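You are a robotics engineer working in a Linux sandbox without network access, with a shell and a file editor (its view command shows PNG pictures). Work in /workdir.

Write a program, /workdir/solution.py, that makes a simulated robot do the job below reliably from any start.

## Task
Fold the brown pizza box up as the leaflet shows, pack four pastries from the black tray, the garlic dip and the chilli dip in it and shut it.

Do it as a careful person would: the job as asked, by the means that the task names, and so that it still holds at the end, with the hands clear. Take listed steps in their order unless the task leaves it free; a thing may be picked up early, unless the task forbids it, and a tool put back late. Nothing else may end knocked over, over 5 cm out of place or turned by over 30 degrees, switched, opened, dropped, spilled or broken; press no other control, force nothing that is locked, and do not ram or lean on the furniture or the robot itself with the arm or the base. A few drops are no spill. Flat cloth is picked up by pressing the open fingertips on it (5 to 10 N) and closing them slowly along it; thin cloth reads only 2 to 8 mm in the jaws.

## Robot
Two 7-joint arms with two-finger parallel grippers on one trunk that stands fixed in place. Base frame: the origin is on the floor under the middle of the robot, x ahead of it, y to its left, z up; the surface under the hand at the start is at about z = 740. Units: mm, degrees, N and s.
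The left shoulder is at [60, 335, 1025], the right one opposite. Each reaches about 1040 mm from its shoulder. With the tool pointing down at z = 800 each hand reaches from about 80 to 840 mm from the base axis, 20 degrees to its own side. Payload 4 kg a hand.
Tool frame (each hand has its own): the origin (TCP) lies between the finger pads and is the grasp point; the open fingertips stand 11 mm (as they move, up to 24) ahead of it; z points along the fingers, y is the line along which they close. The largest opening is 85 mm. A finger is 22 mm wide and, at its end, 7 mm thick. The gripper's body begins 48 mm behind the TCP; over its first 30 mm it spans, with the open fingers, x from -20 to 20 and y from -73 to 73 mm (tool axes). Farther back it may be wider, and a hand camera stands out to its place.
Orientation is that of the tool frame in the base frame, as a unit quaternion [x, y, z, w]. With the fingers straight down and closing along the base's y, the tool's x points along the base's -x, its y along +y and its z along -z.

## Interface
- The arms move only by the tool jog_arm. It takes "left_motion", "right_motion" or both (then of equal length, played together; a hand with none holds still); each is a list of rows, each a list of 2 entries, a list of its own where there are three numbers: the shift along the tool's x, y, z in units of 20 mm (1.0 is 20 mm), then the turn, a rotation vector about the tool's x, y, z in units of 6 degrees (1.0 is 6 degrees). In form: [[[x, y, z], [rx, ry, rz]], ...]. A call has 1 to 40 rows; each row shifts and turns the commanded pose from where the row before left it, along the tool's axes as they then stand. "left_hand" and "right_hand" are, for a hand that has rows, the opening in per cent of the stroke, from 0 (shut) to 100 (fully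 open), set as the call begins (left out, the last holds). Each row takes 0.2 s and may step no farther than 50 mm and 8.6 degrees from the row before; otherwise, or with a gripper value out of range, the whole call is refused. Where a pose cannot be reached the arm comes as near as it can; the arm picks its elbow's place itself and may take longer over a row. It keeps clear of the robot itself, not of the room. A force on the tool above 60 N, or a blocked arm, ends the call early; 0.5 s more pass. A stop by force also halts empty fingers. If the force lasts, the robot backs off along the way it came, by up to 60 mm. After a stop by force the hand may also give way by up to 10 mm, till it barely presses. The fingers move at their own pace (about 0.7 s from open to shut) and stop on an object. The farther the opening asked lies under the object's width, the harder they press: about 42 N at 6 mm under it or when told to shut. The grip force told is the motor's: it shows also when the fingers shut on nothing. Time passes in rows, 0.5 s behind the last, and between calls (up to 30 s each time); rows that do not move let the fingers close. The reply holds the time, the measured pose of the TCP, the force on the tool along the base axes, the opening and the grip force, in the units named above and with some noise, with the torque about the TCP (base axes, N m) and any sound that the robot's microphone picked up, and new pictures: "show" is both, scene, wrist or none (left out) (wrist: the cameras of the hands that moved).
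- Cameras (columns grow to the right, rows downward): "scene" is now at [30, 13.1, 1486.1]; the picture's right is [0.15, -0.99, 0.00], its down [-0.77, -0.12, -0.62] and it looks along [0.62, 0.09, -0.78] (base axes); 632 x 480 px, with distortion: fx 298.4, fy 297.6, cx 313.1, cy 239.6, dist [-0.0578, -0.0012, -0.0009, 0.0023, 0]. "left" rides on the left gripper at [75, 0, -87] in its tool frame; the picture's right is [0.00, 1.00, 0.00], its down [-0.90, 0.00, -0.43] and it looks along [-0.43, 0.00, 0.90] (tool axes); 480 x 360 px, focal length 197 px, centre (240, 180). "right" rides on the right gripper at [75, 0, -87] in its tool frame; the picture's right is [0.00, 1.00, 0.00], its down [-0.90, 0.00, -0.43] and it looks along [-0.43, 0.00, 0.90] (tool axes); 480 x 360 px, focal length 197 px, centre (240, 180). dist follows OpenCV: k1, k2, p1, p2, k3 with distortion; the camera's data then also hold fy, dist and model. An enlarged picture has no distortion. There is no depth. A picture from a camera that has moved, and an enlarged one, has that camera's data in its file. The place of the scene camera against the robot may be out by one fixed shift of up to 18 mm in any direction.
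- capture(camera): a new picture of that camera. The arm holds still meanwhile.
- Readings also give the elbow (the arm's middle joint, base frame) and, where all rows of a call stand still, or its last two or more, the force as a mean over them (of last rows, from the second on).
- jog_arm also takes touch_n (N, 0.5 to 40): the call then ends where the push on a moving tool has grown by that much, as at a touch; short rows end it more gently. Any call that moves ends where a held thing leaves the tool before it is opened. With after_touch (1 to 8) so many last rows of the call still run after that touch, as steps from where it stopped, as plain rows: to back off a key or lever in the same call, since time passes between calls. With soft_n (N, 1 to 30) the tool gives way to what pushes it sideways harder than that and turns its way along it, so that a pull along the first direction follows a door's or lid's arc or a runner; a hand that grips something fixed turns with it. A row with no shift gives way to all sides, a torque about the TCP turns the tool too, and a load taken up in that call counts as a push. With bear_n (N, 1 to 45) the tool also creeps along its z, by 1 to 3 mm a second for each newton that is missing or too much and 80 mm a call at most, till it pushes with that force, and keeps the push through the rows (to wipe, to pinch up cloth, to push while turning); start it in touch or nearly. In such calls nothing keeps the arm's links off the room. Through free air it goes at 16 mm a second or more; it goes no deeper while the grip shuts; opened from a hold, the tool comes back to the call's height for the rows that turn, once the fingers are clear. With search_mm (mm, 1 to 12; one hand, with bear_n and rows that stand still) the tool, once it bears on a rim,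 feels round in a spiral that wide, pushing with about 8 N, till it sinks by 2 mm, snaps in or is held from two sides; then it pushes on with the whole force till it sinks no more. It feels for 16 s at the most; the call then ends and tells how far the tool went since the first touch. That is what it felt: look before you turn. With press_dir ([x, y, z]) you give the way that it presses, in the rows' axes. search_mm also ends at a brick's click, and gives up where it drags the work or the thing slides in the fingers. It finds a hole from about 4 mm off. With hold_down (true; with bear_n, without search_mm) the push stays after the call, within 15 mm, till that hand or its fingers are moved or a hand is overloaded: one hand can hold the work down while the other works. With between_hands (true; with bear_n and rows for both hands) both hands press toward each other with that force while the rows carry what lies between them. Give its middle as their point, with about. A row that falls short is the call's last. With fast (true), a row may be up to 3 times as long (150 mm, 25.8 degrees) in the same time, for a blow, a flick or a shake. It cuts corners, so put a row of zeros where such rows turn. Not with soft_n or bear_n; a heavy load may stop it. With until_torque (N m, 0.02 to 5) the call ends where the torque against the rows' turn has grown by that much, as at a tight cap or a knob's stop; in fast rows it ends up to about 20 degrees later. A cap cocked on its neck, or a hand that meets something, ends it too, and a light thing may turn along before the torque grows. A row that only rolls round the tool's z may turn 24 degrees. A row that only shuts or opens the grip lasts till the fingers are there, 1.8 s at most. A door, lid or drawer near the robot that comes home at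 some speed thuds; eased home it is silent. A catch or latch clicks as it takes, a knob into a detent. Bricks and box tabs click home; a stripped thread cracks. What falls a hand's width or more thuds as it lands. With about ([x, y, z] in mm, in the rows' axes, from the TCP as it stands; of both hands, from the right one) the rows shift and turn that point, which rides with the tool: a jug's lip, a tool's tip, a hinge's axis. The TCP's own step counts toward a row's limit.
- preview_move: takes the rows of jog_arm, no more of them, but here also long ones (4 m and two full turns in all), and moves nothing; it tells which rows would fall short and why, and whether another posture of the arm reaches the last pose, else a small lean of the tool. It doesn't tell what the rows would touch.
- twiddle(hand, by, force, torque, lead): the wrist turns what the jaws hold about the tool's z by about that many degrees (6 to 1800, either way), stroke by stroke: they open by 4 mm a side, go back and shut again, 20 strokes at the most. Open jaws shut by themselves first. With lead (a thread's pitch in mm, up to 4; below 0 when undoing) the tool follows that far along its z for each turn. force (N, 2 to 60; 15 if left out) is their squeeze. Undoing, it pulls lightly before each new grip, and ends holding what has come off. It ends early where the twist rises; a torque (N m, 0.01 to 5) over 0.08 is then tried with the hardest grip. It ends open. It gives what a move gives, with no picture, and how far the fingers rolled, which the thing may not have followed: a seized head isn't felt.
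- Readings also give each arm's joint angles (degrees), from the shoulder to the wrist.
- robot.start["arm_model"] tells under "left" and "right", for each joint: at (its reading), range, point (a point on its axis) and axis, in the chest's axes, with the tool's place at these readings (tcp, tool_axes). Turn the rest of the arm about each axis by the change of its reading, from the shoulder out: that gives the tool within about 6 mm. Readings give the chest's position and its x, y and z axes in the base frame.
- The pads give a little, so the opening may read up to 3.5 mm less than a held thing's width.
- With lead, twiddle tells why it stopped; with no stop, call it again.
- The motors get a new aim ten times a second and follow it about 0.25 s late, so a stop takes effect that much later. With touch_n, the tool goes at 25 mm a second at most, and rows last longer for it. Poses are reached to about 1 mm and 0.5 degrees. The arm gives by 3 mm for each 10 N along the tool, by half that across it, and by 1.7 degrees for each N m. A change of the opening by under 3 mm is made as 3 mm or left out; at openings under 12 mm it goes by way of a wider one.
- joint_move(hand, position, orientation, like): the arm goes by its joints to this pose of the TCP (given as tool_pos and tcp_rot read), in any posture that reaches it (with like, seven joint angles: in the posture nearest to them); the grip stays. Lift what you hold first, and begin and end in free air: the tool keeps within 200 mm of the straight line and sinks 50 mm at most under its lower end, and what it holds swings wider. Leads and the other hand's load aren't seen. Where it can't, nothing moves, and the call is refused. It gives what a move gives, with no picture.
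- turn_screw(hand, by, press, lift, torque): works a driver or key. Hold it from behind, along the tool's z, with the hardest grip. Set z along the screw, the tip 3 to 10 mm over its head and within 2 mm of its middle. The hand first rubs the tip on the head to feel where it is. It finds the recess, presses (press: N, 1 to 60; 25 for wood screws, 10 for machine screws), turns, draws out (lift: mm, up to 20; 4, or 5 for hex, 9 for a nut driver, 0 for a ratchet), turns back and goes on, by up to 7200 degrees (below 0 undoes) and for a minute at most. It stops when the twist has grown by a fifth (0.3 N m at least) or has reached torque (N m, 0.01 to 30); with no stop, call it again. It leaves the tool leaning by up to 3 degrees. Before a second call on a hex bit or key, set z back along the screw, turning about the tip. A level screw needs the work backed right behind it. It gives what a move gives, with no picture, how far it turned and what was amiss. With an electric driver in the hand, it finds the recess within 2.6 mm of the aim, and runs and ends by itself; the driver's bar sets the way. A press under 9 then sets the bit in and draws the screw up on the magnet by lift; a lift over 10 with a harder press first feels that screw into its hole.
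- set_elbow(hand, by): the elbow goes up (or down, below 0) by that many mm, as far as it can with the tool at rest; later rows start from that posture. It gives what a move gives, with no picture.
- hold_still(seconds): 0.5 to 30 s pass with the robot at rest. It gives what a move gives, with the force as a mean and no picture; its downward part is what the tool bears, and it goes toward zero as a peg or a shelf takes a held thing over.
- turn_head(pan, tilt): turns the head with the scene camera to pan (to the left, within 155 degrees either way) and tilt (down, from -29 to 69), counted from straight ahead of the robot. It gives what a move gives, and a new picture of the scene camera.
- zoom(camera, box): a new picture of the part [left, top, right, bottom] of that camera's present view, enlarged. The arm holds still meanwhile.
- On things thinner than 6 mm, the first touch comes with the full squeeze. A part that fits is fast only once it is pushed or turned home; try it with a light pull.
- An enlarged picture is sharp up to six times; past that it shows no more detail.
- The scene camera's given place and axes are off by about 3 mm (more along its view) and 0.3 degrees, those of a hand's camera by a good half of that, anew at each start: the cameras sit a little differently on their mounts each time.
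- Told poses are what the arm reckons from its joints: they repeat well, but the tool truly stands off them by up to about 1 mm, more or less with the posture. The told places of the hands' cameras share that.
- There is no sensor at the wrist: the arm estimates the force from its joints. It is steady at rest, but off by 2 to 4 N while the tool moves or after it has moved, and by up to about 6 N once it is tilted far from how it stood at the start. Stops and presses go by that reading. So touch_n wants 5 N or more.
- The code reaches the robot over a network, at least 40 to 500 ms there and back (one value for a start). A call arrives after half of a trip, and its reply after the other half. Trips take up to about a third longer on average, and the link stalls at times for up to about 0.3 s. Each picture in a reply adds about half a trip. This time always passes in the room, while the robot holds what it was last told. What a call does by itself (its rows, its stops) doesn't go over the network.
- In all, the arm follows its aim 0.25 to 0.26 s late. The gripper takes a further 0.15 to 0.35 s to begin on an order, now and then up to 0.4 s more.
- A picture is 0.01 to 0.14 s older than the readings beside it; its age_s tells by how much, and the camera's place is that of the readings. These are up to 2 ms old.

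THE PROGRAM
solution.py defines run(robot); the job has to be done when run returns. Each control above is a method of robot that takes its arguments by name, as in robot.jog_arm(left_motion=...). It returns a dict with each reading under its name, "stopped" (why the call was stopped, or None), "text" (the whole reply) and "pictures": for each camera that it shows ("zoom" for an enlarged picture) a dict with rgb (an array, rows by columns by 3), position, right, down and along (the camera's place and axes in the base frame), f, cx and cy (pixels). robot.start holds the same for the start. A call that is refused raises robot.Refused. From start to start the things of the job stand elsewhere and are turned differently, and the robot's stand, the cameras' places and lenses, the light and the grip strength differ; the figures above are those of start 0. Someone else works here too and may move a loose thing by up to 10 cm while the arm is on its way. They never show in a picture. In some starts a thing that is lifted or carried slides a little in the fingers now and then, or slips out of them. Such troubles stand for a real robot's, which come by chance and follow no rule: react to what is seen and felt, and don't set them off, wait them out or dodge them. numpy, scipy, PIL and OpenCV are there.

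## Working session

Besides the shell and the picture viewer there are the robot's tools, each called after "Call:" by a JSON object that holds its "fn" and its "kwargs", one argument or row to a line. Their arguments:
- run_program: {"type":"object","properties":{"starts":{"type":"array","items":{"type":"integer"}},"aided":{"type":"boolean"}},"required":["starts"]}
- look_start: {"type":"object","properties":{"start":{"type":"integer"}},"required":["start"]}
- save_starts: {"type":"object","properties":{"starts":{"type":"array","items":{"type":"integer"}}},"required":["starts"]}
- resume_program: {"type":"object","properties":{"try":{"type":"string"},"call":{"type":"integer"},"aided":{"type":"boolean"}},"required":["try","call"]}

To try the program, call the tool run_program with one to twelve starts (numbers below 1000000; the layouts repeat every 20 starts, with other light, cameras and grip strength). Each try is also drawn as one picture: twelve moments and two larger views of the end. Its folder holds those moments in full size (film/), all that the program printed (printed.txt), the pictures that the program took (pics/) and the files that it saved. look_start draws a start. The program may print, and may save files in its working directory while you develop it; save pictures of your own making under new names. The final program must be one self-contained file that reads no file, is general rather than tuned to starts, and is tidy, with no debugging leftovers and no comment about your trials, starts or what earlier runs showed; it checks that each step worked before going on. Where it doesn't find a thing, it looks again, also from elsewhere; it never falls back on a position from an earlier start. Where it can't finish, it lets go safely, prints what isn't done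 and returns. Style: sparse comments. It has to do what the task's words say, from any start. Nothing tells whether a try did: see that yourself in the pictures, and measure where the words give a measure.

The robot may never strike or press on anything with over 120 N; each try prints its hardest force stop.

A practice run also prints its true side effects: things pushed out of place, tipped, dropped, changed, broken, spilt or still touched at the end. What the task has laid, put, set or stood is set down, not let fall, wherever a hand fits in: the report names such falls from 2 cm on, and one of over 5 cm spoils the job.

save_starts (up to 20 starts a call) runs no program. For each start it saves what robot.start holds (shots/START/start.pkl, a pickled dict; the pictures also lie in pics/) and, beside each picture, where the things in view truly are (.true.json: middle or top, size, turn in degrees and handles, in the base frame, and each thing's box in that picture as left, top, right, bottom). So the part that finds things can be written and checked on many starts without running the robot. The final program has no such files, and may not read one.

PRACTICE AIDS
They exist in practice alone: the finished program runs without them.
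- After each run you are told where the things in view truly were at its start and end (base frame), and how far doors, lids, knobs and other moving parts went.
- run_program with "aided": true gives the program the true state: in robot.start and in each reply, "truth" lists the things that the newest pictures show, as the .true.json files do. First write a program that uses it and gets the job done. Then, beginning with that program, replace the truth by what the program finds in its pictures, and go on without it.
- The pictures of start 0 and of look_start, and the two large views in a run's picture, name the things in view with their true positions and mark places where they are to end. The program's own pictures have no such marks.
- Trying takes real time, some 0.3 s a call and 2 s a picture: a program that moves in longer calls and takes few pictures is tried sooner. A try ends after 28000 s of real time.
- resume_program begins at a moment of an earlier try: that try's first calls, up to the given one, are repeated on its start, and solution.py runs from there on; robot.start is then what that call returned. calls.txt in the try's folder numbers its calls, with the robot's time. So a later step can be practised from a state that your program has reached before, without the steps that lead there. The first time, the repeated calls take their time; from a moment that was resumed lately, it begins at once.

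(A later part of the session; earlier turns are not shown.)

```bash
cd /workdir && ls && wc -l src/*.py && cat mk.sh && cat dev/wrap.py && cat dev/dry.py
```

```text
__pycache__
callat.py
dev
mk.sh
mont.py
pics
runs
shots
show_true.py
solution.py
src
src_v1
src_v2
start0
  194 src/a_geom.py
  342 src/b_vision.py
  160 src/c_robot.py
  918 src/d_job.py
 1614 total
#!/bin/bash
# mk.sh final | mk.sh dev TRIES UNTIL [state.pkl]
cd /workdir; cat src/a_geom.py src/b_vision.py src/c_robot.py src/d_job.py > solution.py
if [ "$1" != final ]; then cat dev/wrap.py >> solution.py; echo "TRIES, UNTIL, RESUME = ${2:-3}, ${3:-99}, '$4'" >> solution.py; fi
python3 -m py_compile solution.py


import pickle, traceback, os
np.set_printoptions(precision=1, suppress=True, linewidth=200)
NM = dict(Rs='near side', Ls='far side', Rfe='near front ear', Lfe='far front ear', Rbe='near back ear', Lbe='far back ear', fw='front', wt='rim', iw='inner', bw='back', lid='lid', flap='flap', Rw='near wing', Lw='far wing')
TN = dict(Rs='right side', Ls='left side', Rfe='right front ear', Lfe='left front ear', Rbe='right back ear', Lbe='left back ear', fw='front wall', wt='wall top', iw='inner wall', bw='back wall', lid='lid', flap='lid flap', Rw='right lid wing', Lw='left lid wing')
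N = [0]; LOGF = open('log.txt', 'w')
def log(*a): print(*a, file=LOGF, flush=True)
def where(): return '>'.join(f'{f.name}:{f.lineno}' for f in traceback.extract_stack() if f.name in Job.__dict__ and f.name not in ('attempt', 'steps'))
_call = Arms.call
def call(self, control, **kw):
    r = _call(self, control, **kw); N[0] += 1
    extra = ' | '.join(l for l in r['text'].split('\n') if l.strip() and not l.startswith(('t:', 'left_', 'right_', 'chest', 'head', 'left joints allow', 'right joints allow')))[:240]
    hs = [h for h in HANDS if h + '_motion' in kw]
    log(f"#{N[0]} t={self.read['t']:.0f} {control} {where()}", *[f"{h[0]} p={self.aim[h]} lag={(self.measured(h) - self.aim[h])[:3]} F={V(*self.read[h + '_force'])} w={self.width(h)} g={self.squeeze(h)}" for h in hs], '>> ' + extra if extra and control != 'zoom' else '')
    return r
Arms.call = call
def truth(job):
    T = {t['name'].replace('brown pizza box', '').strip(): t for t in job.arms.read.get('truth') or []}
    if '' not in T: return ''
    b = T['']; flip = (lambda k: {'R': 'L', 'L': 'R'}.get(k[0], k[0]) + k[1:]) if job.box.front < 0 else (lambda k: k)
    return f"err={(job.box.centre - b['centre'])[:2]},{wrap(job.box.yaw - b['yaw'], 180):.1f} tilt={b['tilt']} " + ' '.join(f"{k}={T[TN[flip(k)]]['now']:.0f}" for k in NM if TN[flip(k)] in T and abs(T[TN[flip(k)]]['now']) > 2)
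_locate = Job.locate
def locate(self, unsure=()):
    m = _locate(self, unsure)
    log(f"   LOC {self.box.centre[:2]},{self.box.yaw:.1f} moved={m:.0f} score={match(self.view, self.box, self.angles, ALL):.2f}", truth(self)); return m
Job.locate = locate
def attempt(self, step, tries=3):
    def logged():
        try: step()
        except (Trouble, self.arms.robot.Refused) as e:
            tb = [f'{f.name}:{f.lineno}' for f in traceback.extract_tb(e.__traceback__)][1:]
            print(f'TROUBLE #{N[0]}', str(e)[:150], tb[:3]); log('TROUBLE', e, tb); raise
        finally:
            if self.box: log('   EST', ' '.join(f'{k}={self.angles[v]:.0f}' for k, v in NM.items() if v in self.angles), 'clicks', self.arms.clicks, 'edge', self.edge)
    return _attempt(self, logged, TRIES)
_attempt = Job.attempt; Job.attempt = attempt
KEEP = ('head', 'fix', 'box', 'edge', 'room', 'angles', 'overfold', 'packed')
def freeze(v): return (type(v).__name__, v.__dict__) if isinstance(v, (View, Frame, Room)) else (None, v)
def thaw(k, v):
    if not k: return v
    o = object.__new__(globals()[k]); o.__dict__.update(v); return o
def run(robot):
    first = 0
    if RESUME:
        robot.start['arm_model'] = pickle.load(open(RESUME, 'rb'))['model']
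        if 'left_tool_pos' not in robot.start: robot.start.update(robot.hold_still(seconds=.5))
    job = Job(robot)
    if RESUME:
        S = pickle.load(open(RESUME, 'rb')); first = S['step']; N[0] = S['n']; job.arms.aim = S['aim']; job.arms.clicks = S['clicks']
        for k in KEEP: setattr(job, k, thaw(*S[k]))
    for i, (name, step) in enumerate(job.steps()):
        if i < first: continue
        if i >= UNTIL: return
        pickle.dump(dict({k: freeze(getattr(job, k)) for k in KEEP}, step=i, n=N[0], aim=job.arms.aim, clicks=job.arms.clicks, model=robot.start['arm_model']), open(f'state{i}.pkl', 'wb'))
        log(f'=== {i} {name} from call {N[0]}')
        problem = job.attempt(step)
        if problem: print('FAILED', name, problem); return
    print('DONE', job.arms.read['t'])
import pickle,glob,json,sys,traceback,collections
exec(''.join(open(f'/workdir/src/{n}.py').read() for n in('a_geom','b_vision','c_robot','d_job')))
np.set_printoptions(precision=0,suppress=True)
def hand_points(P, w):
    R = orient(*P[3:]); a = tips(w); S = []
    for g in (-1, 1):
        S += [(0, g * (w / 2 + 4), a - d, 10) for d in (8, 22, 36)] + [(0, g * (w / 4 + 18), -28, 16), (0, g * (46 + w / 8), -62, 19), (0, g * 25, -62, 20)]
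    S += [(0, 0, -z, 42) for z in (100, 130)] + [(0, 0, -z, 47) for z in (165, 200, 240, 280, 310)] + [(75, 0, -90, 18), (55, -25, -165, 26), (55, 25, -165, 26)]
    S = np.array(S, float)
    return P[:3] + S[:, :3] @ R.T, S[:, 3]
src=''.join(open(f'/workdir/src/{n}.py').read() for n in('a_geom','b_vision','c_robot','d_job')).split('\n')
def where(): 
    f=[f for f in traceback.extract_stack() if f.name in Job.__dict__ and f.name not in('attempt','steps')]
    return '>'.join(f'{x.name}:{x.lineno}' for x in f)
W=collections.defaultdict(dict)
def note(kind,value,limit,s):
    if value<limit: k=(kind,where()); W[k][s]=min(W[k].get(s,1e9),round(value))
class Refused(Exception): pass
for s in map(int,sys.argv[1:] or range(20)):
    d=pickle.load(open(f'/workdir/shots/{s}/start.pkl','rb')); c=dict(d['pictures']['scene']); j=json.load(open(glob.glob(f'/workdir/shots/{s}/**/*scene.json',recursive=True)[0]))
    K=V((c['f'],0,c['cx']),(0,j.get('fy',c['f']),c['cy']),(0,0,1)); K2=K.copy(); K2[1,1]=c['f']; c['rgb']=cv2.undistort(c['rgb'],K,V(*j['dist']),None,K2); v=View(c)
    T={}
    for f in glob.glob(f'/workdir/shots/{s}/**/*.true.json',recursive=True):
        e=json.load(open(f)); e=e if isinstance(e,list) else e.get('things',e)
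        for t in e: T[t['name']+str(t.get('centre')) if t['name']=='pastry' else t['name']]=t
    b=T['brown pizza box']; fr=1 if abs(b['yaw'])>90 else -1; B=Frame(*b['centre'][:2],wrap(b['yaw']+180*(fr>0)),fr)
    seen=fit(v,B,{},ALL,25,2)[0]; v.correct((np.eye(3),B.centre-seen.centre))
    goods=[(t['name'],V(*t['centre'][:2],t['yaw']*(t['name']=='pastry'))) for t in T.values() if t['name'] in WIDTHS]
    class R: start=d; Refused=Refused
    job=Job(R); A=job.arms; job.box=B; job.edge=table_edge(v)
    edge=job.edge; P=np.stack(np.meshgrid(np.arange(edge-192,edge+600,2.5),span(650,2.5),indexing='ij'),-1); m=np.zeros(P.shape[:2],np.uint8)
    ps=V(*[g[1] for g in goods if g[0]=='pastry']); ds=V(*[g[1] for g in goods if g[0]!='pastry'])
    for pts,size in((ps,(150,65)),(ds,(100,55))):
        u=unit(np.linalg.svd(pts[:,:2]-pts[:,:2].mean(0))[2][0]); q=P-pts[:,:2].mean(0); m|=((abs(q@u)<size[0])&(abs(q@V(-u[1],u[0]))<size[1]))
    foot=edge+375; m|=(P[...,0]>foot)&(abs(P[...,1]-B.centre[1]+40)<260)
    room=object.__new__(Room); room.corner=P[0,0]; room.free=(cv2.distanceTransform(1-m,cv2.DIST_L2,5)-cv2.distanceTransform(m,cv2.DIST_L2,5))*2.5; job.room=room
    wd=dict.fromkeys(HANDS,85.); TT=[0]
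    def swing(h,t): A.aim[h]=t
    A.swing=swing; A.sync=lambda h:None; A.measured=lambda h:A.aim[h]; A.pressing=lambda h,t,f:t; A.squeeze=lambda h:3; A.force=lambda h:0; A.width=lambda h:(3 if wd[h]<1 and 'start_crease' in where() and 'take_front' not in where() or wd[h]<1 and not job.angle('inner') and 'front_wall' not in where() or 'pinch' in where() and not job.angle('inner') else 9.5 if wd[h]<1 else wd[h])
    rows=collections.defaultdict(list)
    def row(h,t): A.aim[h]=t; rows[h].append(t); return 0
    A.row=row
    def call(control,**kw):
        TT[0]+=kw.get('seconds',.8); A.clicks=2
        for h in HANDS:
            if h+'_hand' in kw: wd[h]=kw[h+'_hand']*.85
        n=max([len(r) for r in rows.values()]+[0]); TT[0]+=.2*n
        for i in range(n):
            Ps={h:rows[h][i] if rows[h] else A.aim[h] for h in HANDS}; pts={h:hand_points(Ps[h],wd[h]) for h in HANDS}
            (p,r),(q,t)=pts.values(); note('hands',(norm(p[:,None]-q)-r[:,None]-t).min(),8,s)
            for h in HANDS:
                if not rows[h]: continue
                p,r=pts[h]; w=wrist_reach(h,Ps[h]); note('far '+h,718-w,0,s); note('close '+h,w-255,0,s)
                note('az '+h,min(135-Ps[h][3]*SIDE[h],205+Ps[h][3]*SIDE[h]),0,s)
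                note('robot',(p[:,0]-r-PLATE)[p[:,2]-r<745].min(initial=99),2,s)
                k=(p[:,2]-r<TABLE+223)&(abs(p[:,1]-B.centre[1]+40)<260+r); note('leaflet',((foot+(p[:,2]-TABLE)*.6-p[:,0])*.857-r)[k].min(initial=99),8,s)
                low=p[:,2]-r<TABLE+12
                if low.any() and 'pack' not in where(): note('tray',min(room.clearance(x[None])-y for x,y in zip(p[low],r[low])),0,s)
                if 'pack' not in where(): note('goods',min((np.maximum(norm(p[:,:2]-g[1][:2])-30,p[:,2]-TABLE-29)-r).min() for g in goods) if not job.packed else 99,3,s)
        rows.clear(); return dict(text='',stopped=None)
    A.call=call
    job.locate=lambda unsure=():(note('room',room.clearance(job.box.place(OUTLINE[OUTLINE[:,1]<(85 if job.angle('inner') else 999)])),0,s) if not job.angle('back') else 0) or 0
    def ms(side): job.angles[side]=90; job.angles.update({e:(85 if 'ears' in where() else -25) for e in family(side)[1:]})
    job.measure_panel=lambda n:ms(n) if 'side' in n else job.angles.update({n:57 if n=='flap' else 95}); job.measure_lid=lambda:job.angles.update(back=38,floor=38*bool(job.angle('floor'))); job.demand=lambda *a:None; CN=collections.Counter(); job.measure=lambda names,r:(CN.update(r.keys()),job.angles.update({n:{'back':38,'lid':0 if len(r)>1 else 90}.get(n,job.angle(n) if CN[n]%2 else 57 if n=='flap' else 92) for n in r}))
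    def gauge(view,box,angles,ranges,names): return {**angles,**{n:57 if n=='flap' else 90 for n in ranges}}
    left=list(goods); cur=[0]
    def seek(kind):
        i=min((i for i,g in enumerate(left) if g[0]==kind),key=lambda i:norm(left[i][1][:2]-job.box.centre[:2])); cur[0]=left.pop(i)[1]; return cur[0]
    job.seek=seek; job.outside=lambda *a:[cur[0]]; job.wrist_view=lambda h:None
    def find(kind,view,xs,ys): return [V(xs.mean(),ys.mean(),0)] if len(xs)<200 else []
    for h in HANDS: A.aim[h]=V(min(B.centre[0],560),B.centre[1]-70+130*SIDE[h],1050,-180*SIDE[h]*(h==job.edge_hands(B)[1]),0,0)
    out=[]
    for name,step in job.steps()[1:]:
        t0=TT[0]; step(); out.append(f'{TT[0]-t0:.0f}'+(f'{job.box.centre[:2]}' if 'side' in name or 'flap' in name else ''))
    print(s,'edge',edge,' '.join(out),'total',round(TT[0]))
for (kind,w),v in sorted(W.items()): print(kind,w,'n',len(v),sorted(v.items(),key=lambda x:x[1])[:3])
```

```bash
cd /workdir && cat src/d_job.py
```

```text
ALL = list(PANELS)
OUTLINE = np.vstack([EDGES[name][0] for name in ALL])
# What must be clear of other things while the walls are folded, and while the lid is: card and fingers.
WALLS_ROOM = np.vstack([OUTLINE, dotted(V(-55, 202, 0), V(-25, 202, 0)), dotted(V(165, -130, 0), V(165, 130, 0))])
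LID_ROOM = np.vstack([OUTLINE[OUTLINE[:, 1] < -135], dotted(V(-20, -365, 0), V(20, -365, 0)),
                      dotted(V(-105, 110, 0), V(105, 110, 0)), dotted(V(170, -270, 0), V(170, 90, 0))])
LEANS = sorted(range(-24, 25, 2), key=abs)
KINDS = ('pastry', 'garlic dip', 'chilli dip')
# Kind, x, y and the hand's azimuth in the box.
SLOTS = (('pastry', -54, -32, 0), ('pastry', -50, 28, 90), ('pastry', 0, 28, 90), ('pastry', 50, 28, 90),
         ('garlic dip', 50, -44, 90), ('chilli dip', 2, -44, 0))


class Leaf:
    """A panel that a closed hand pushes round its crease from outside."""

    def __init__(self, box, crease, out, size, height=0):
        self.box, self.crease, self.out, self.size = box, V(*crease, CARD / 2 + height), V(*out, 0), size

    def along(self, angle):
        return self.out * cos(angle) + Z * sin(angle)

    def inward(self, angle):
        return self.box.vec(*self.along(angle + 90))

    def finger(self, angle, azimuth, lean, depth=14):
        """The pose at which the fingers touch the panel at this angle, reaching `depth` past its edge."""
        R = orient(azimuth, *lean)

        def half(direction):
            return 11 * abs(R[:, 0] @ direction) + 7 * abs(R[:, 1] @ direction)
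        face = max(angle, heading(-V(R[:, 2] @ self.out, R[2, 2])))
        normal = self.along(face + 90)
        edge = self.crease + self.size * self.along(angle) - CARD / 2 * self.along(angle + 90) - half(normal) * normal
        if angle < 90:
            depth = min(depth, (edge[2] - half(Z) - 3) / sin(face))
        return self.box.pose(edge - depth * self.along(face), azimuth, lean)


def fingers(thing, azimuth, opening):
    """Points on the table that open fingers cover round a thing."""
    points = V(*itertools.product((-11, 0, 11), [side * (opening / 2 + more) for side in (1, -1) for more in (0, 9)], [0]))
    return thing[:2] + (points @ rot(Z, azimuth).T)[:, :2]


def within_reach(hand, tool, rise=0):
    """The pose, leaning about the fingertips towards the shoulder or away from it if the arm needs that."""
    towards, tip = unit(V(60, 335 * SIDE[hand]) - tool[:2]), drawn_back(tool, -20)[:3]

    def leaning(lean):
        return pose(tip + 30 * sin(abs(lean)) * Z, tool[3], tool[4:] + lean * towards, 20 * Z)
    return leaning(easiest(hand, LEANS, lambda lean: [leaning(lean), shift(leaning(lean), rise * Z)]))


def turnable(hand, azimuths):
    """These azimuths as the wrist can reach them."""
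    azimuths = [wrap(azimuth + 30 * SIDE[hand]) - 30 * SIDE[hand] for azimuth in azimuths]
    return [azimuth for azimuth in azimuths if -185 <= azimuth * SIDE[hand] <= 125]


def breadth(kind, thing, endways=False):
    """How wide a thing is between the fingers."""
    if kind == 'pastry':
        return 66 if endways else (36, 23, 36)[int(thing[3])]
    return 40.5 if thing[3] == UPSIDE_DOWN else 44


def rolling(kind, thing, azimuth, lean, height):
    """The pose that holds a thing by its middle, with the wrist leaning away from the camera's side."""
    return pose((*thing[:2], TABLE + height), azimuth, -lean * V(cos(azimuth), sin(azimuth)),
                (0, 0, tips(breadth(kind, thing, True)) - 4))


class Job:
    def __init__(self, robot):
        self.arms = Arms(robot)
        self.head = self.fix = self.view = self.box = self.edge = self.room = self.lost = None
        self.angles, self.overfold, self.packed = {}, {}, []
        self.retry = self.last_try = False

    @property
    def hands(self):
        """The hand by the front wall and the hand by the lid."""
        return HANDS[::self.box.front]

    def angle(self, name):
        return self.angles.get(name, 0)

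    def scene(self, point, half):
        size = V(1, .75) * min(310, self.head.f * half / ((point - self.head.eye) @ self.head.axes[2]))
        middle = np.clip(self.head.project(point), size, V(*self.head.rgb.shape[1::-1]) - size)
        window = np.r_[middle - size, middle + size].astype(int).tolist()
        return View(self.arms.call('zoom', camera='scene', box=window)['pictures']['zoom'], self.fix)

    def park(self):
        for hand in sorted(HANDS, key=lambda hand: -SIDE[hand] * self.arms.aim[hand][1]):
            self.arms.swing(hand, V(330, 520 * SIDE[hand], 1080, 0, 0, 0))

    def aside(self):
        """Takes both hands out of the camera's way."""
        ways, height = {}, TABLE + max(130, corners(self.angles, ALL)[:, 2].max() + 55)
        for hand, y in zip(self.hands, (210, -400 if self.angle('inner') else -250)):
            aim = self.arms.aim[hand]
            ways[hand] = [shift(aim, max(0, height - aim[2]) * Z),
                          np.r_[self.box.point(0, y)[:2], height, aim[3], 0, 10 * SIDE[hand]]]
        self.arms.go(ways)

    def survey(self):
        """Finds the blank, the table's edge and the things round it, and sets the scene camera by the hands' cameras."""
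        arms, self.fix = self.arms, None
        self.park()
        self.head = View(arms.call('turn_head', pan=0, tilt=55)['pictures']['scene'])
        for half, reach, turn in ((430, 180, 45), (600, 320, 90)):
            view = self.scene(V(480, -20, TABLE), half)
            seen, score, _ = max((fit(view, Frame(480, 0, 0, front), {}, ALL, reach, turn) for front in (1, -1)),
                                 key=lambda found: found[1])
            if score > .45:
                break
        middle = seen.point(0, -70)
        seen, _, lift = fit(self.scene(middle, 320), seen, {}, ALL, 12, 3, depth=True)
        table, close = self.scene(V(520, 0, TABLE), 760), []
        for turned in (self.edge_hands(seen)):
            arms.go({hand: [V(min(middle[0], 560), middle[1] + 130 * SIDE[hand], 1050,
                              -180 * SIDE[hand] * (hand == turned), 0, 0)] for hand in HANDS}, widths=dict.fromkeys(HANDS, 85))
            for hand in HANDS:
                left = 15 if (hand == 'left') == (hand == turned) else 145
                view = View(arms.call('zoom', camera=hand, box=[left, 0, left + 320, 240])['pictures']['zoom'])
                found = fit(view, seen, {}, ALL, 30, 1.5)[0]
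                close.append(np.r_[found.centre[:2], found.yaw])
        close = np.array(close)
        if norm(close[:, :2] - close[:, :2].mean(0)).max() > 8:
            raise Trouble('the cameras disagree on where the blank lies')
        self.box = Frame(*close.mean(0), seen.front)
        turn = rot(Z, self.box.yaw - seen.yaw)
        self.fix = turn, self.box.centre - turn @ (seen.centre + lift * Z)
        table.correct(self.fix)
        self.edge = table_edge(table)
        self.room = Room(table, self.edge)

    @staticmethod
    def edge_hands(box):
        """The hand that tips the blank over the table's edge, and the hand that folds the far side."""
        return HANDS[::1 if box.centre[1] < 40 else -1]

    def locate(self, unsure=()):
        """Finds the box again, by the panels whose angles are known; tells how far it has moved."""
        names = [name for name in ALL if not any(name in family(other) for other in unsure)]
        for reach, turn in ((110, 15), (200, 45)):
            self.view = self.scene(self.box.point(0, -70), reach + 200)
            near = fit(self.view, self.box, self.angles, names, 16, 3)
            far = fit(self.view, self.box, self.angles, names, reach, turn)
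            box, score, _ = far if far[1] > 1.2 * near[1] else near
            moved = norm(box.centre - self.box.centre) + 2 * abs(box.yaw - self.box.yaw)
            if score > (.18 if moved < 25 else .32):
                self.box = box
                return moved
        raise Trouble('the box was not found')

    def measure(self, names, ranges):
        self.angles = gauge(self.view, self.box, self.angles, ranges, names)

    def measure_panel(self, name):
        """A low panel shows by its outline, an upright one by its cut edge."""
        low = gauge(self.view, self.box, self.angles, {name: np.arange(0, 53, 2.)}, family(name))
        high = gauge(self.view, self.box, self.angles, {name: np.arange(50, 116.)}, [name], crest)
        for ear in family(name)[1:]:
            high = gauge(self.view, self.box, high, {ear: np.arange(-60, 120, 2.)}, [ear], crest)
        low_fit, high_fit = (match(self.view, self.box, angles, family(name)) for angles in (low, high))
        self.angles = high if high_fit > .7 * low_fit else low

    def measure_lid(self):
        """Finds out whether the box stands on its floor or lies on its lid, and how far the back wall is up."""
        start, known, found = self.box, self.angles, []
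        for tipped, unsure in ((0, ['back']), (1, ['front', 'far side', 'near side'])):
            self.box, self.angles = start, {**known, 'floor': tipped * known['back']}
            with contextlib.suppress(Trouble):
                self.locate(unsure)
                trials = [{**known, 'floor': tipped * back, 'back': back} for back in np.arange(0, 66, .75)]
                angles = max(trials, key=lambda trial: match(self.view, self.box, trial, ALL))
                found.append((match(self.view, self.box, angles, ALL), self.box, angles))
        if not found:
            raise Trouble('the box was not found')
        _, self.box, self.angles = max(found, key=lambda entry: entry[0])

    def demand(self, name, wanted, needed):
        """Checks a crease; one that sprang back too far is folded further the next time."""
        angle = self.angle(name)
        if angle < (needed if self.last_try else wanted):
            if angle > needed - 20:
                self.overfold[name] = min(14, self.overfold.get(name, 0) + (wanted + 3 - angle) / .6)
            raise Trouble(f'the {name} stands at {angle:.0f} degrees')

    def hover(self, hand, make, width=None, unsure=()):
        """Keeps the hand at the pose make(box) until the box is seen to lie still."""
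        for _ in range(3):
            self.arms.move(hand, make(self.box), width=width)
            if self.locate(unsure) < 8:
                return
        raise Trouble('the box keeps moving')

    def hold(self, hand, box, spot, azimuth, lean, force=28, width=85):
        """Presses the card on the table with open fingers."""
        tool = box.pose((*spot, CARD), azimuth, lean, (0, 0, tips(width)))
        self.arms.move(hand, shift(tool, 90 * Z), width=width)
        self.arms.move(hand, shift(tool, 8 * Z))
        self.arms.move(hand, self.arms.pressing(hand, tool, -force * Z), step=5)
        return tool

    def unhold(self, hand, tool, height=100):
        self.arms.move(hand, tool, shift(tool, 3 * Z), *[shift(tool, z * Z) for z in (6, 20, height)],
                       width=min(85, self.arms.width(hand) + 4))

    def pinch(self, hand, make, opening, least, most, unsure=()):
        self.hover(hand, lambda box: drawn_back(make(box), 70), opening, unsure)
        tool = make(self.box)
        self.arms.move(hand, tool, step=25)
        self.arms.grip(hand, 0, 4)
        self.arms.taken_at[hand] = tool[2]
        if not least < self.arms.width(hand) < most:
            raise Trouble('the wall is not between the fingers')

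    def push_over(self, hand, leaf, azimuth, lean, start, end, forces, seconds, back):
        """Folds a panel well past where it is to stay, lets the crease set and eases off."""
        arms = self.arms
        arms.move(hand, *[arms.pressing(hand, leaf.finger(angle, azimuth, lean),
                                        np.interp(angle, (start, 130, max(end, 131)), forces) * leaf.inward(angle))
                          for angle in np.linspace(start, end, 16)], step=10)
        arms.wait(seconds)
        way = [leaf.finger(angle, azimuth, lean) for angle in np.linspace(end - 10, back, 7)]
        arms.move(hand, *way, shift(way[-1], 20 * Z), shift(way[-1], 80 * Z), step=30)

    def bend(self, hand, name, leaf, azimuth, lean, end, forces, seconds, back):
        """Comes down outside a panel that already stands up a little, and folds it."""
        start = max(20, self.angle(name) - 15)
        outside = shift(leaf.finger(start, azimuth, lean), 12 * leaf.box.vec(*leaf.out))
        self.arms.move(hand, shift(outside, 75 * Z), outside, width=0)
        self.push_over(hand, leaf, azimuth, lean, start, end + self.overfold.get(name, 0), forces, seconds, back)

    def free_place(self, start, outline, xs, yaw=0):
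        """The frame with the most room for this outline that the box can slide to."""
        def worth(frame):
            between = start.moved(*(frame.centre - start.centre)[:2] / 2, (frame.yaw - start.yaw) / 2)
            return (min(20, self.room.clearance(frame.place(outline))) - .03 * abs(frame.centre[1] - start.centre[1])
                    + .5 * min(5, self.room.clearance(between.place(outline))) - .04 * abs(frame.centre[0] - 480))
        return max((Frame(x, start.centre[1] + y, yaw, start.front) for x in xs for y in span(130, 4)), key=worth)

    def work_place(self, outline):
        return self.free_place(self.box, outline, self.edge + 152 + np.arange(0, 160, 6))

    def slide_to_edge(self):
        """Drags the flat blank with both hands until its near side overhangs the table."""
        arms, holder, gap = self.arms, self.edge_hands(self.box)[0], self.edge - PLATE
        x, slack = 153 + max(self.edge - 115, PLATE + .17 * gap), np.clip(.11 * gap, 3.5, 7)

        def finger(hand, frame, height=0):
            point = frame.point(45, 165 if hand == self.hands[0] else -290, CARD + height)
            return pose(point, SIDE[holder] * (90 if hand == holder else 180))

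        def hover(frame, *heights):
            return {hand: [finger(hand, frame, height) for height in heights] for hand in HANDS}

        def press(frames, force):
            return {hand: [arms.pressing(hand, finger(hand, frame), force) for frame in frames] for hand in HANDS}
        for _ in range(8):
            arms.go(hover(self.box, 35), widths=dict.fromkeys(HANDS, 0))
            if self.locate() > 12:
                continue
            start, way = self.box, [self.box]
            for share in (.35, .7, 1):
                way.append(self.free_place(way[-1], OUTLINE, [x + (1 - share) * (start.centre[0] - x)],
                                           (1 - share) * start.yaw))
            off = way[-1].centre - start.centre
            if abs(off[0]) < slack and abs(off[1]) < 14 and abs(start.yaw) < .3 * slack:
                return arms.go(hover(start, 100))
            way = [start.moved(*1.1 * (frame.centre - start.centre)[:2], 1.1 * (frame.yaw - start.yaw)) for frame in way[1:]]
            arms.go(hover(start, 6))
            arms.go(press([start], -9 * Z), step=4)
            arms.go(press(way, -9 * Z + 3 * unit(off)), step=9)
< truncated lines 281-658 >
...rks[:, :3])
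        marks[:, 2] = np.max([marks[:, 2], floor, np.r_[floor[1:], 0], np.r_[0, floor[:-1]]], 0)
        self.arms.move(hand, *[within_reach(hand, mark) for mark in marks], tool, **options)

    def room_for(self, tool, opening, load=11):
        """How far the hand, and a load of this half length in it, stays from the box at this pose."""
        card = self.box.place(rims(self.angles))
        x, y, z = ((card - tool[:3]) @ orient(*tool[3:])).T
        behind = tips(opening) - z
        half_x = np.interp(behind, (25, 35, 41, 100, 104, 170), (load, 11, 20, 20, 38, 48))
        half_y = (np.interp(behind, (0, 35, 51, 88), (7, 14, 31, 62)) + opening * np.interp(behind, (45, 88), (.5, .13)))
        hand = np.max([abs(x) - half_x, abs(y) - half_y, -behind], 0)
        camera = np.max([abs(x - 65) - 32, abs(y) - 28, z + 62], 0)
        return min(hand.min(), camera.min())

    def best_grip(self, hand, kind, thing, azimuth, others):
        """The pose, opening and width of the grip that keeps best clear of the box and of other things."""
        if kind == 'pastry':
            ways = ((False, (0, 180)), (True, (90, -90)))
        else:
            ways = ((False, (90, -90) if thing[3] == ON_SIDE else range(0, 360, 15)),)
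        grips = []
        for endways, turns in ways:
            width = breadth(kind, thing, endways)
            for turn, more in itertools.product(turnable(hand, thing[2] + V(*turns)), (18, 12, 7)):
                covered = fingers(thing, turn, width + more)
                over_rim = (abs(self.room.clearance(covered[:, None]) + 5) < 11).any()
                tool = within_reach(hand, pose((*thing[:2], TABLE + 8 + 5 * over_rim), turn, at=tips(width) * Z), 50)
                room = min(gap(covered, others), self.room_for(tool, width + more) + 2)
                grips.append((min(4, room) - 3 * endways + .01 * more - .002 * abs(turn - azimuth), tool, width + more, width))
        return max(grips, key=lambda grip: grip[0])[1:]

    def grip_lightly(self, hand, kind, tool, opening, width):
        """Closes in one go to a little under the thing's width, which squeezes a pastry by about 4 N."""
        arms = self.arms
        arms.move(hand, np.r_[tool[:2], arms.aim[hand][2], tool[3:]], drawn_back(tool, 45), width=opening)
        arms.move(hand, drawn_back(tool, 30), tool, step=10, **({} if self.lost is None else {'touch_n': 7}))
        arms.grip(hand, width - (5.5 if kind == 'pastry' else 4.5))
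        arms.taken_at[hand] = tool[2]
        if arms.squeeze(hand) < .8:
            raise Trouble('nothing is between the fingers')

    def set_down(self, hand, tool, opening):
        self.arms.move(hand, shift(tool, 8 * Z), touch_n=8)
        self.arms.taken_at.pop(hand)
        self.arms.move(hand, shift(tool, 3 * Z), tool)
        self.arms.grip(hand, opening)
        self.arms.move(hand, drawn_back(tool, 25), step=20)

    def way_to_roll(self, hand, kind, thing, others):
        """The hand's azimuth for rolling a thing where it lies, or None if there is no room for that."""
        if (self.room.clearance(thing[None]) > 58 and gap(thing[None, :2], others) > 58
                and self.edge + 55 < thing[0] < self.edge + 270):
            turn = wrap(thing[2], 180) if kind == 'pastry' else thing[2]
            for azimuth in turnable(hand, (turn - 90, turn + 90)):
                poses = [rolling(kind, thing, azimuth, lean, 13) for lean in (-35, 10, 52)]
                if all(268 < wrist_reach(hand, tool) < 705 and self.room_for(tool, 82) > 8 for tool in poses):
                    return azimuth
        return None

    def roll(self, hand, kind, thing, azimuth):
        """Turns a fallen thing onto its next face."""
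        heights = (13, 19) if kind == 'pastry' else (13.5, 22)
        before, after = heights[::-1] if thing[3] == ON_SIDE else heights
        width, held = breadth(kind, thing, True), functools.partial(rolling, kind, thing, azimuth)
        self.travel(hand, held(0, 70))
        self.grip_lightly(hand, kind, held(-35, before), width + 16, width)
        self.arms.move(hand, held(-35, 31), held(52, 31), step=8, turn=6)
        self.set_down(hand, held(52, after), width + 14)
        self.arms.move(hand, drawn_back(held(52, after), 60), held(0, 70))

    def free_spot(self, hand, kind, thing, others):
        """Where to lay a thing to grip it again: on its tray if it is upright there, else where it can be rolled."""
        def worth(spot):
            body = np.vstack([fingers(spot, spot[2], 16), fingers(spot, spot[2] + 90, 46)])
            around = np.vstack([body, fingers(spot, spot[2], 48), fingers(spot, spot[2] + 90, 74)])
            return min(6, gap(around, others)) - max(0, 12 + self.room.clearance(body[:, None]).max())
        if thing[3] == UPRIGHT and self.room.clearance(thing[None]) < 0:
            spots = [thing + V(*offset, 0, 0) for offset in itertools.product(span(90, 3), repeat=2)]
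            spot = max(spots, key=lambda spot: worth(spot) - .03 * norm(spot - thing))
            if worth(spot) > 2:
                return spot
        spots = [V(x, y, 0, thing[3]) for x in self.edge + np.arange(75, 255, 15) for y in span(555, 15)]
        for spot in sorted(spots, key=lambda spot: norm(spot[:2] - thing[:2])):
            if all(self.way_to_roll(hand, kind, spot + V(x, y, 0, 0), others) is not None
                   for x, y in ((-10, -10), (10, 10), (-10, 10), (10, -10))):
                return spot
        raise Trouble(f'there is no room to turn the {kind} over')

    def ground(self, spot):
        """The point of the table, the tray or the box's floor at this spot."""
        point = V(*spot[:2], TABLE)
        in_box = (abs(self.box.local(point)[:2]) < (100, 80)).all()
        return point + Z * (CARD if in_box else 3.5 * (self.room.clearance(point[None]) < 0))

    def placing(self, thing, tool, spot, azimuth):
        """The pose at this azimuth that puts a thing, gripped at the pose `tool`, on this spot."""
        turn = rot(Z, azimuth - tool[3])
        return np.r_[self.ground(spot) + turn @ (tool[:3] - self.ground(thing)), azimuth, turn[:2, :2] @ tool[4:]]

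    def take(self, hand, kind, thing, azimuth):
        """Grips a thing, after moving it clear or turning it upright if need be. Gives where it lay and the grip."""
        others = []
        for _ in range(9):
            tool, opening, _ = self.best_grip(hand, kind, thing, azimuth, others)
            back = 18 * (self.room_for(tool, opening) > 20)
            self.travel(hand, shift(tool, rot(Z, tool[3]) @ V(-back, 0, 50)), width=opening, show='wrist')
            view, fallen = self.wrist_view(hand), self.lost is not None or thing[3] != UPRIGHT
            seen = self.outside(kind, view, thing, (130, 130), 1., fallen)
            if not seen:
                raise Trouble(f'the {kind} is not where it was seen')
            before, thing = thing, seen[0]
            others = [(name, other) for name in KINDS for other in find(name, view, *thing[:2, None] + span(130, 1.))
                      if norm(other[:2] - thing[:2]) > 28]
            if norm(thing[:2] - before[:2]) > 12:
                continue
            tool, opening, width = self.best_grip(hand, kind, thing, azimuth, others)
            if thing[3] == UPRIGHT and width == breadth(kind, thing):
                self.grip_lightly(hand, kind, tool, opening, width)
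                return thing, tool
            way = None if thing[3] == UPRIGHT else self.way_to_roll(hand, kind, thing, others)
            if thing[3] != UPRIGHT:
                self.lost = thing
            if way is not None:
                self.roll(hand, kind, thing, way)
                continue
            spot = self.free_spot(hand, kind, thing, others)
            ends = turnable(hand, tool[3] + spot[2] - thing[2] + V(0, 180))
            place = self.placing(thing, tool, spot, min(ends, key=lambda end: abs(end - tool[3])))
            self.grip_lightly(hand, kind, tool, opening, width)
            self.arms.rise(hand, 33, step=12)
            self.travel(hand, shift(place, 33 * Z), step=25)
            self.set_down(hand, place, width + 10)
            thing = V(*spot[:2], thing[2] + place[3] - tool[3], thing[3])
        raise Trouble(f'the {kind} cannot be gripped')

    def carry_to_wall(self, hand, place):
        """Carries a thing low over the table, round the lid if need be, to the wall nearest to its place."""
        start, (x, y, _) = self.arms.aim[hand], self.box.local(place[:3])
        end = corners(self.angles, family('lid'))[:, 1].min() - 85
        along = self.box.local(start[:3])[1]
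        gates = ([(x, 132, place[3])] if along > 0 else
                 [(150, end, self.box.yaw)] * int(along < end) + [(150, y, self.box.yaw)])
        way = [start] + [shift(self.placing(start, start, self.box.point(x, y), turn), 3 * Z) for x, y, turn in gates]
        way = [within_reach(hand, mark) for a, b in zip(way, way[1:]) for mark in np.linspace(a, b, 9)[1:]]
        if all(self.room_for(mark, 44, 34) > 3 and wrist_reach(hand, mark) < 712 for mark in way):
            self.arms.move(hand, *way, step=30)

    def filled(self, hand, slot):
        """Whether the hand's camera sees the thing in its place."""
        spot = self.box.point(*slot[1:3])
        for height in (45, 40):
            self.arms.rise(hand, height, show='wrist')
            things = find(slot[0], self.wrist_view(hand), *spot[:2, None] + span(70, 1.), fallen=height == 40)
            if any(norm(thing[:2] - spot[:2]) < 16 for thing in things):
                return True
        return False

    def pack(self, slot):
        kind, x, y, azimuth = slot
        if self.retry:
            self.aside()
            self.locate(['back'])
        thing = next((things[0] for things in self.looks(kind) if things), None)
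        if thing is None:
            raise Trouble(f'no {kind} was found')
        hand = self.hand_for(thing)
        try:
            thing, tool = self.take(hand, kind, thing, self.box.yaw + self.box.front * azimuth * (hand == self.hands[0]))

            def in_slot():
                return self.placing(thing, tool, self.box.point(x, y), self.box.yaw + self.box.front * azimuth)
            self.arms.rise(hand, 33, step=12)
            self.carry_to_wall(hand, in_slot())
            self.locate(['back'])
            self.travel(hand, shift(in_slot(), 62 * Z), step=25)
            if self.arms.squeeze(hand) < .5:
                raise Trouble(f'the {kind} has slipped out')
            self.set_down(hand, in_slot(), breadth(kind, thing) + 7)
            if not self.filled(hand, slot):
                raise Trouble(f'the {kind} is not in its place in the box')
        except Trouble:
            self.lost = self.arms.aim[hand]
            raise
        self.packed.append(slot)
        self.lost = None

    def shut(self):
        """One hand closes the lid and backs the box; the other stops the box in front, then tucks the flap in."""
        arms, (front, back) = self.arms, self.hands

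        def jaws(y, z, lean):
            return self.box.pose((0, y, z), 0, (0, -lean), (0, -42.5, tips(85)))

        def pushing(angle):
            radius, off = np.interp(angle, (0, 30, 63), (75, 70, 60)), np.interp(angle, (0, 42), (6, 1.3))
            return jaws(-81.5 + radius * sin(angle) - off * cos(angle), 52.3 + radius * cos(angle) + off * sin(angle), 48)

        def embracing(angle):
            lean = 90 - angle + np.degrees(np.arcsin((1.3 + 34.3 * sin(angle) - 2 * cos(angle)) / 85))
            return jaws(-83.5 + 85 * cos(lean), 18 + 85 * sin(lean), lean)

        def nail(y, z, lean=18):
            return self.box.pose((0, y, z), 90, (0, lean), (-11, 0, tips(0)))
        self.travel(back, np.r_[self.box.point(0, -400, 160), self.box.yaw, 0, 0], width=85)
        self.travel(front, nail(109, 115, 30), width=0)
        self.locate(['back'])
        self.measure(family('back'), {'back': np.arange(15, 72, 1.5), 'lid': np.arange(0, 70 if self.retry else 9, 3.)})
        R, t = folded(self.angles)['lid']
        _, end_y, end_z = R @ V(0, -285.5, 0) + t
        low = min(end_z - 28, 127)
        arms.move(back, jaws(end_y - 90, low + 20, 48))
        arms.move(front, nail(109, 115, 30), nail(99, 35, 30))
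        arms.move(front, nail(84, 35, 30), step=6)
        arms.move(back, jaws(end_y - 40, low, 48))
        arms.move(back, jaws(end_y + 10, low, 48), jaws(max(end_y + 10, -181), 127, 48), step=12)
        arms.move(back, *[pushing(angle) for angle in np.linspace(0, 56, 8)], embracing(63), embracing(67), step=12)
        arms.move(front, nail(112, 45, 30), nail(118, 105, 25), step=12)
        arms.move(front, nail(95, 105), nail(75, 92), nail(58, 84), step=6)
        arms.go({front: [nail(59, 73), nail(61, 62)], back: [embracing(74), embracing(82)]}, step=4, turn=2)
        arms.move(back, embracing(86), step=4, turn=2)
        arms.move(front, nail(85, 66), step=5)
        arms.move(front, nail(120, 130))
        arms.move(back, embracing(90), arms.pressing(back, embracing(90), -10 * Z), step=3, turn=2)
        arms.move(back, shift(embracing(90), self.box.vec(0, -6, 6)), shift(embracing(90), self.box.vec(0, -20, 30)), step=5)
        arms.rise(back, 80)
        self.angles.update({'back': 90, 'lid': 90, 'flap': 88, 'far back ear': 90, 'near back ear': 90})
        self.aside()
        self.locate(['lid'])
        self.measure(family('lid'), {'lid': np.arange(10, 100.)})
        self.demand('lid', 86, 86)

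    def steps(self):
        return [('find the blank', self.survey), ('fold the far side', self.far_side), ('fold the near side', self.near_side),
                ('fold the ears', self.ears), ('fold the front wall', self.front_wall), ('lock the tabs', self.lock_front),
                ('raise the back wall', self.back_wall), ('crease the lid', self.lay_on_lid),
                *[(f'fold the {name}', functools.partial(self.lid_panel, name)) for name in ('near wing', 'far wing', 'flap')],
                ('stand the box up', self.stand_up),
                *[(f'pack a {slot[0]}', functools.partial(self.pack, slot)) for slot in SLOTS], ('shut the lid', self.shut)]

    def attempt(self, step, tries=3):
        """Does a step, again if need be; gives what went wrong in the end, or None."""
        for number in range(tries):
            self.retry, self.last_try = number > 0, number == tries - 1
            try:
                return step()
            except (Trouble, self.arms.robot.Refused) as trouble:
                problem = str(trouble)
                self.arms.let_go()
        return problem


def run(robot):
    job = Job(robot)
    steps = job.steps()
    for done, (name, step) in enumerate(steps):
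        problem = job.attempt(step)
        if problem:
            print(f"Could not {name}: {problem}. Not done: {'; '.join(name for name, _ in steps[done:])}.")
            return
    print('The box is folded, packed and shut.')
```

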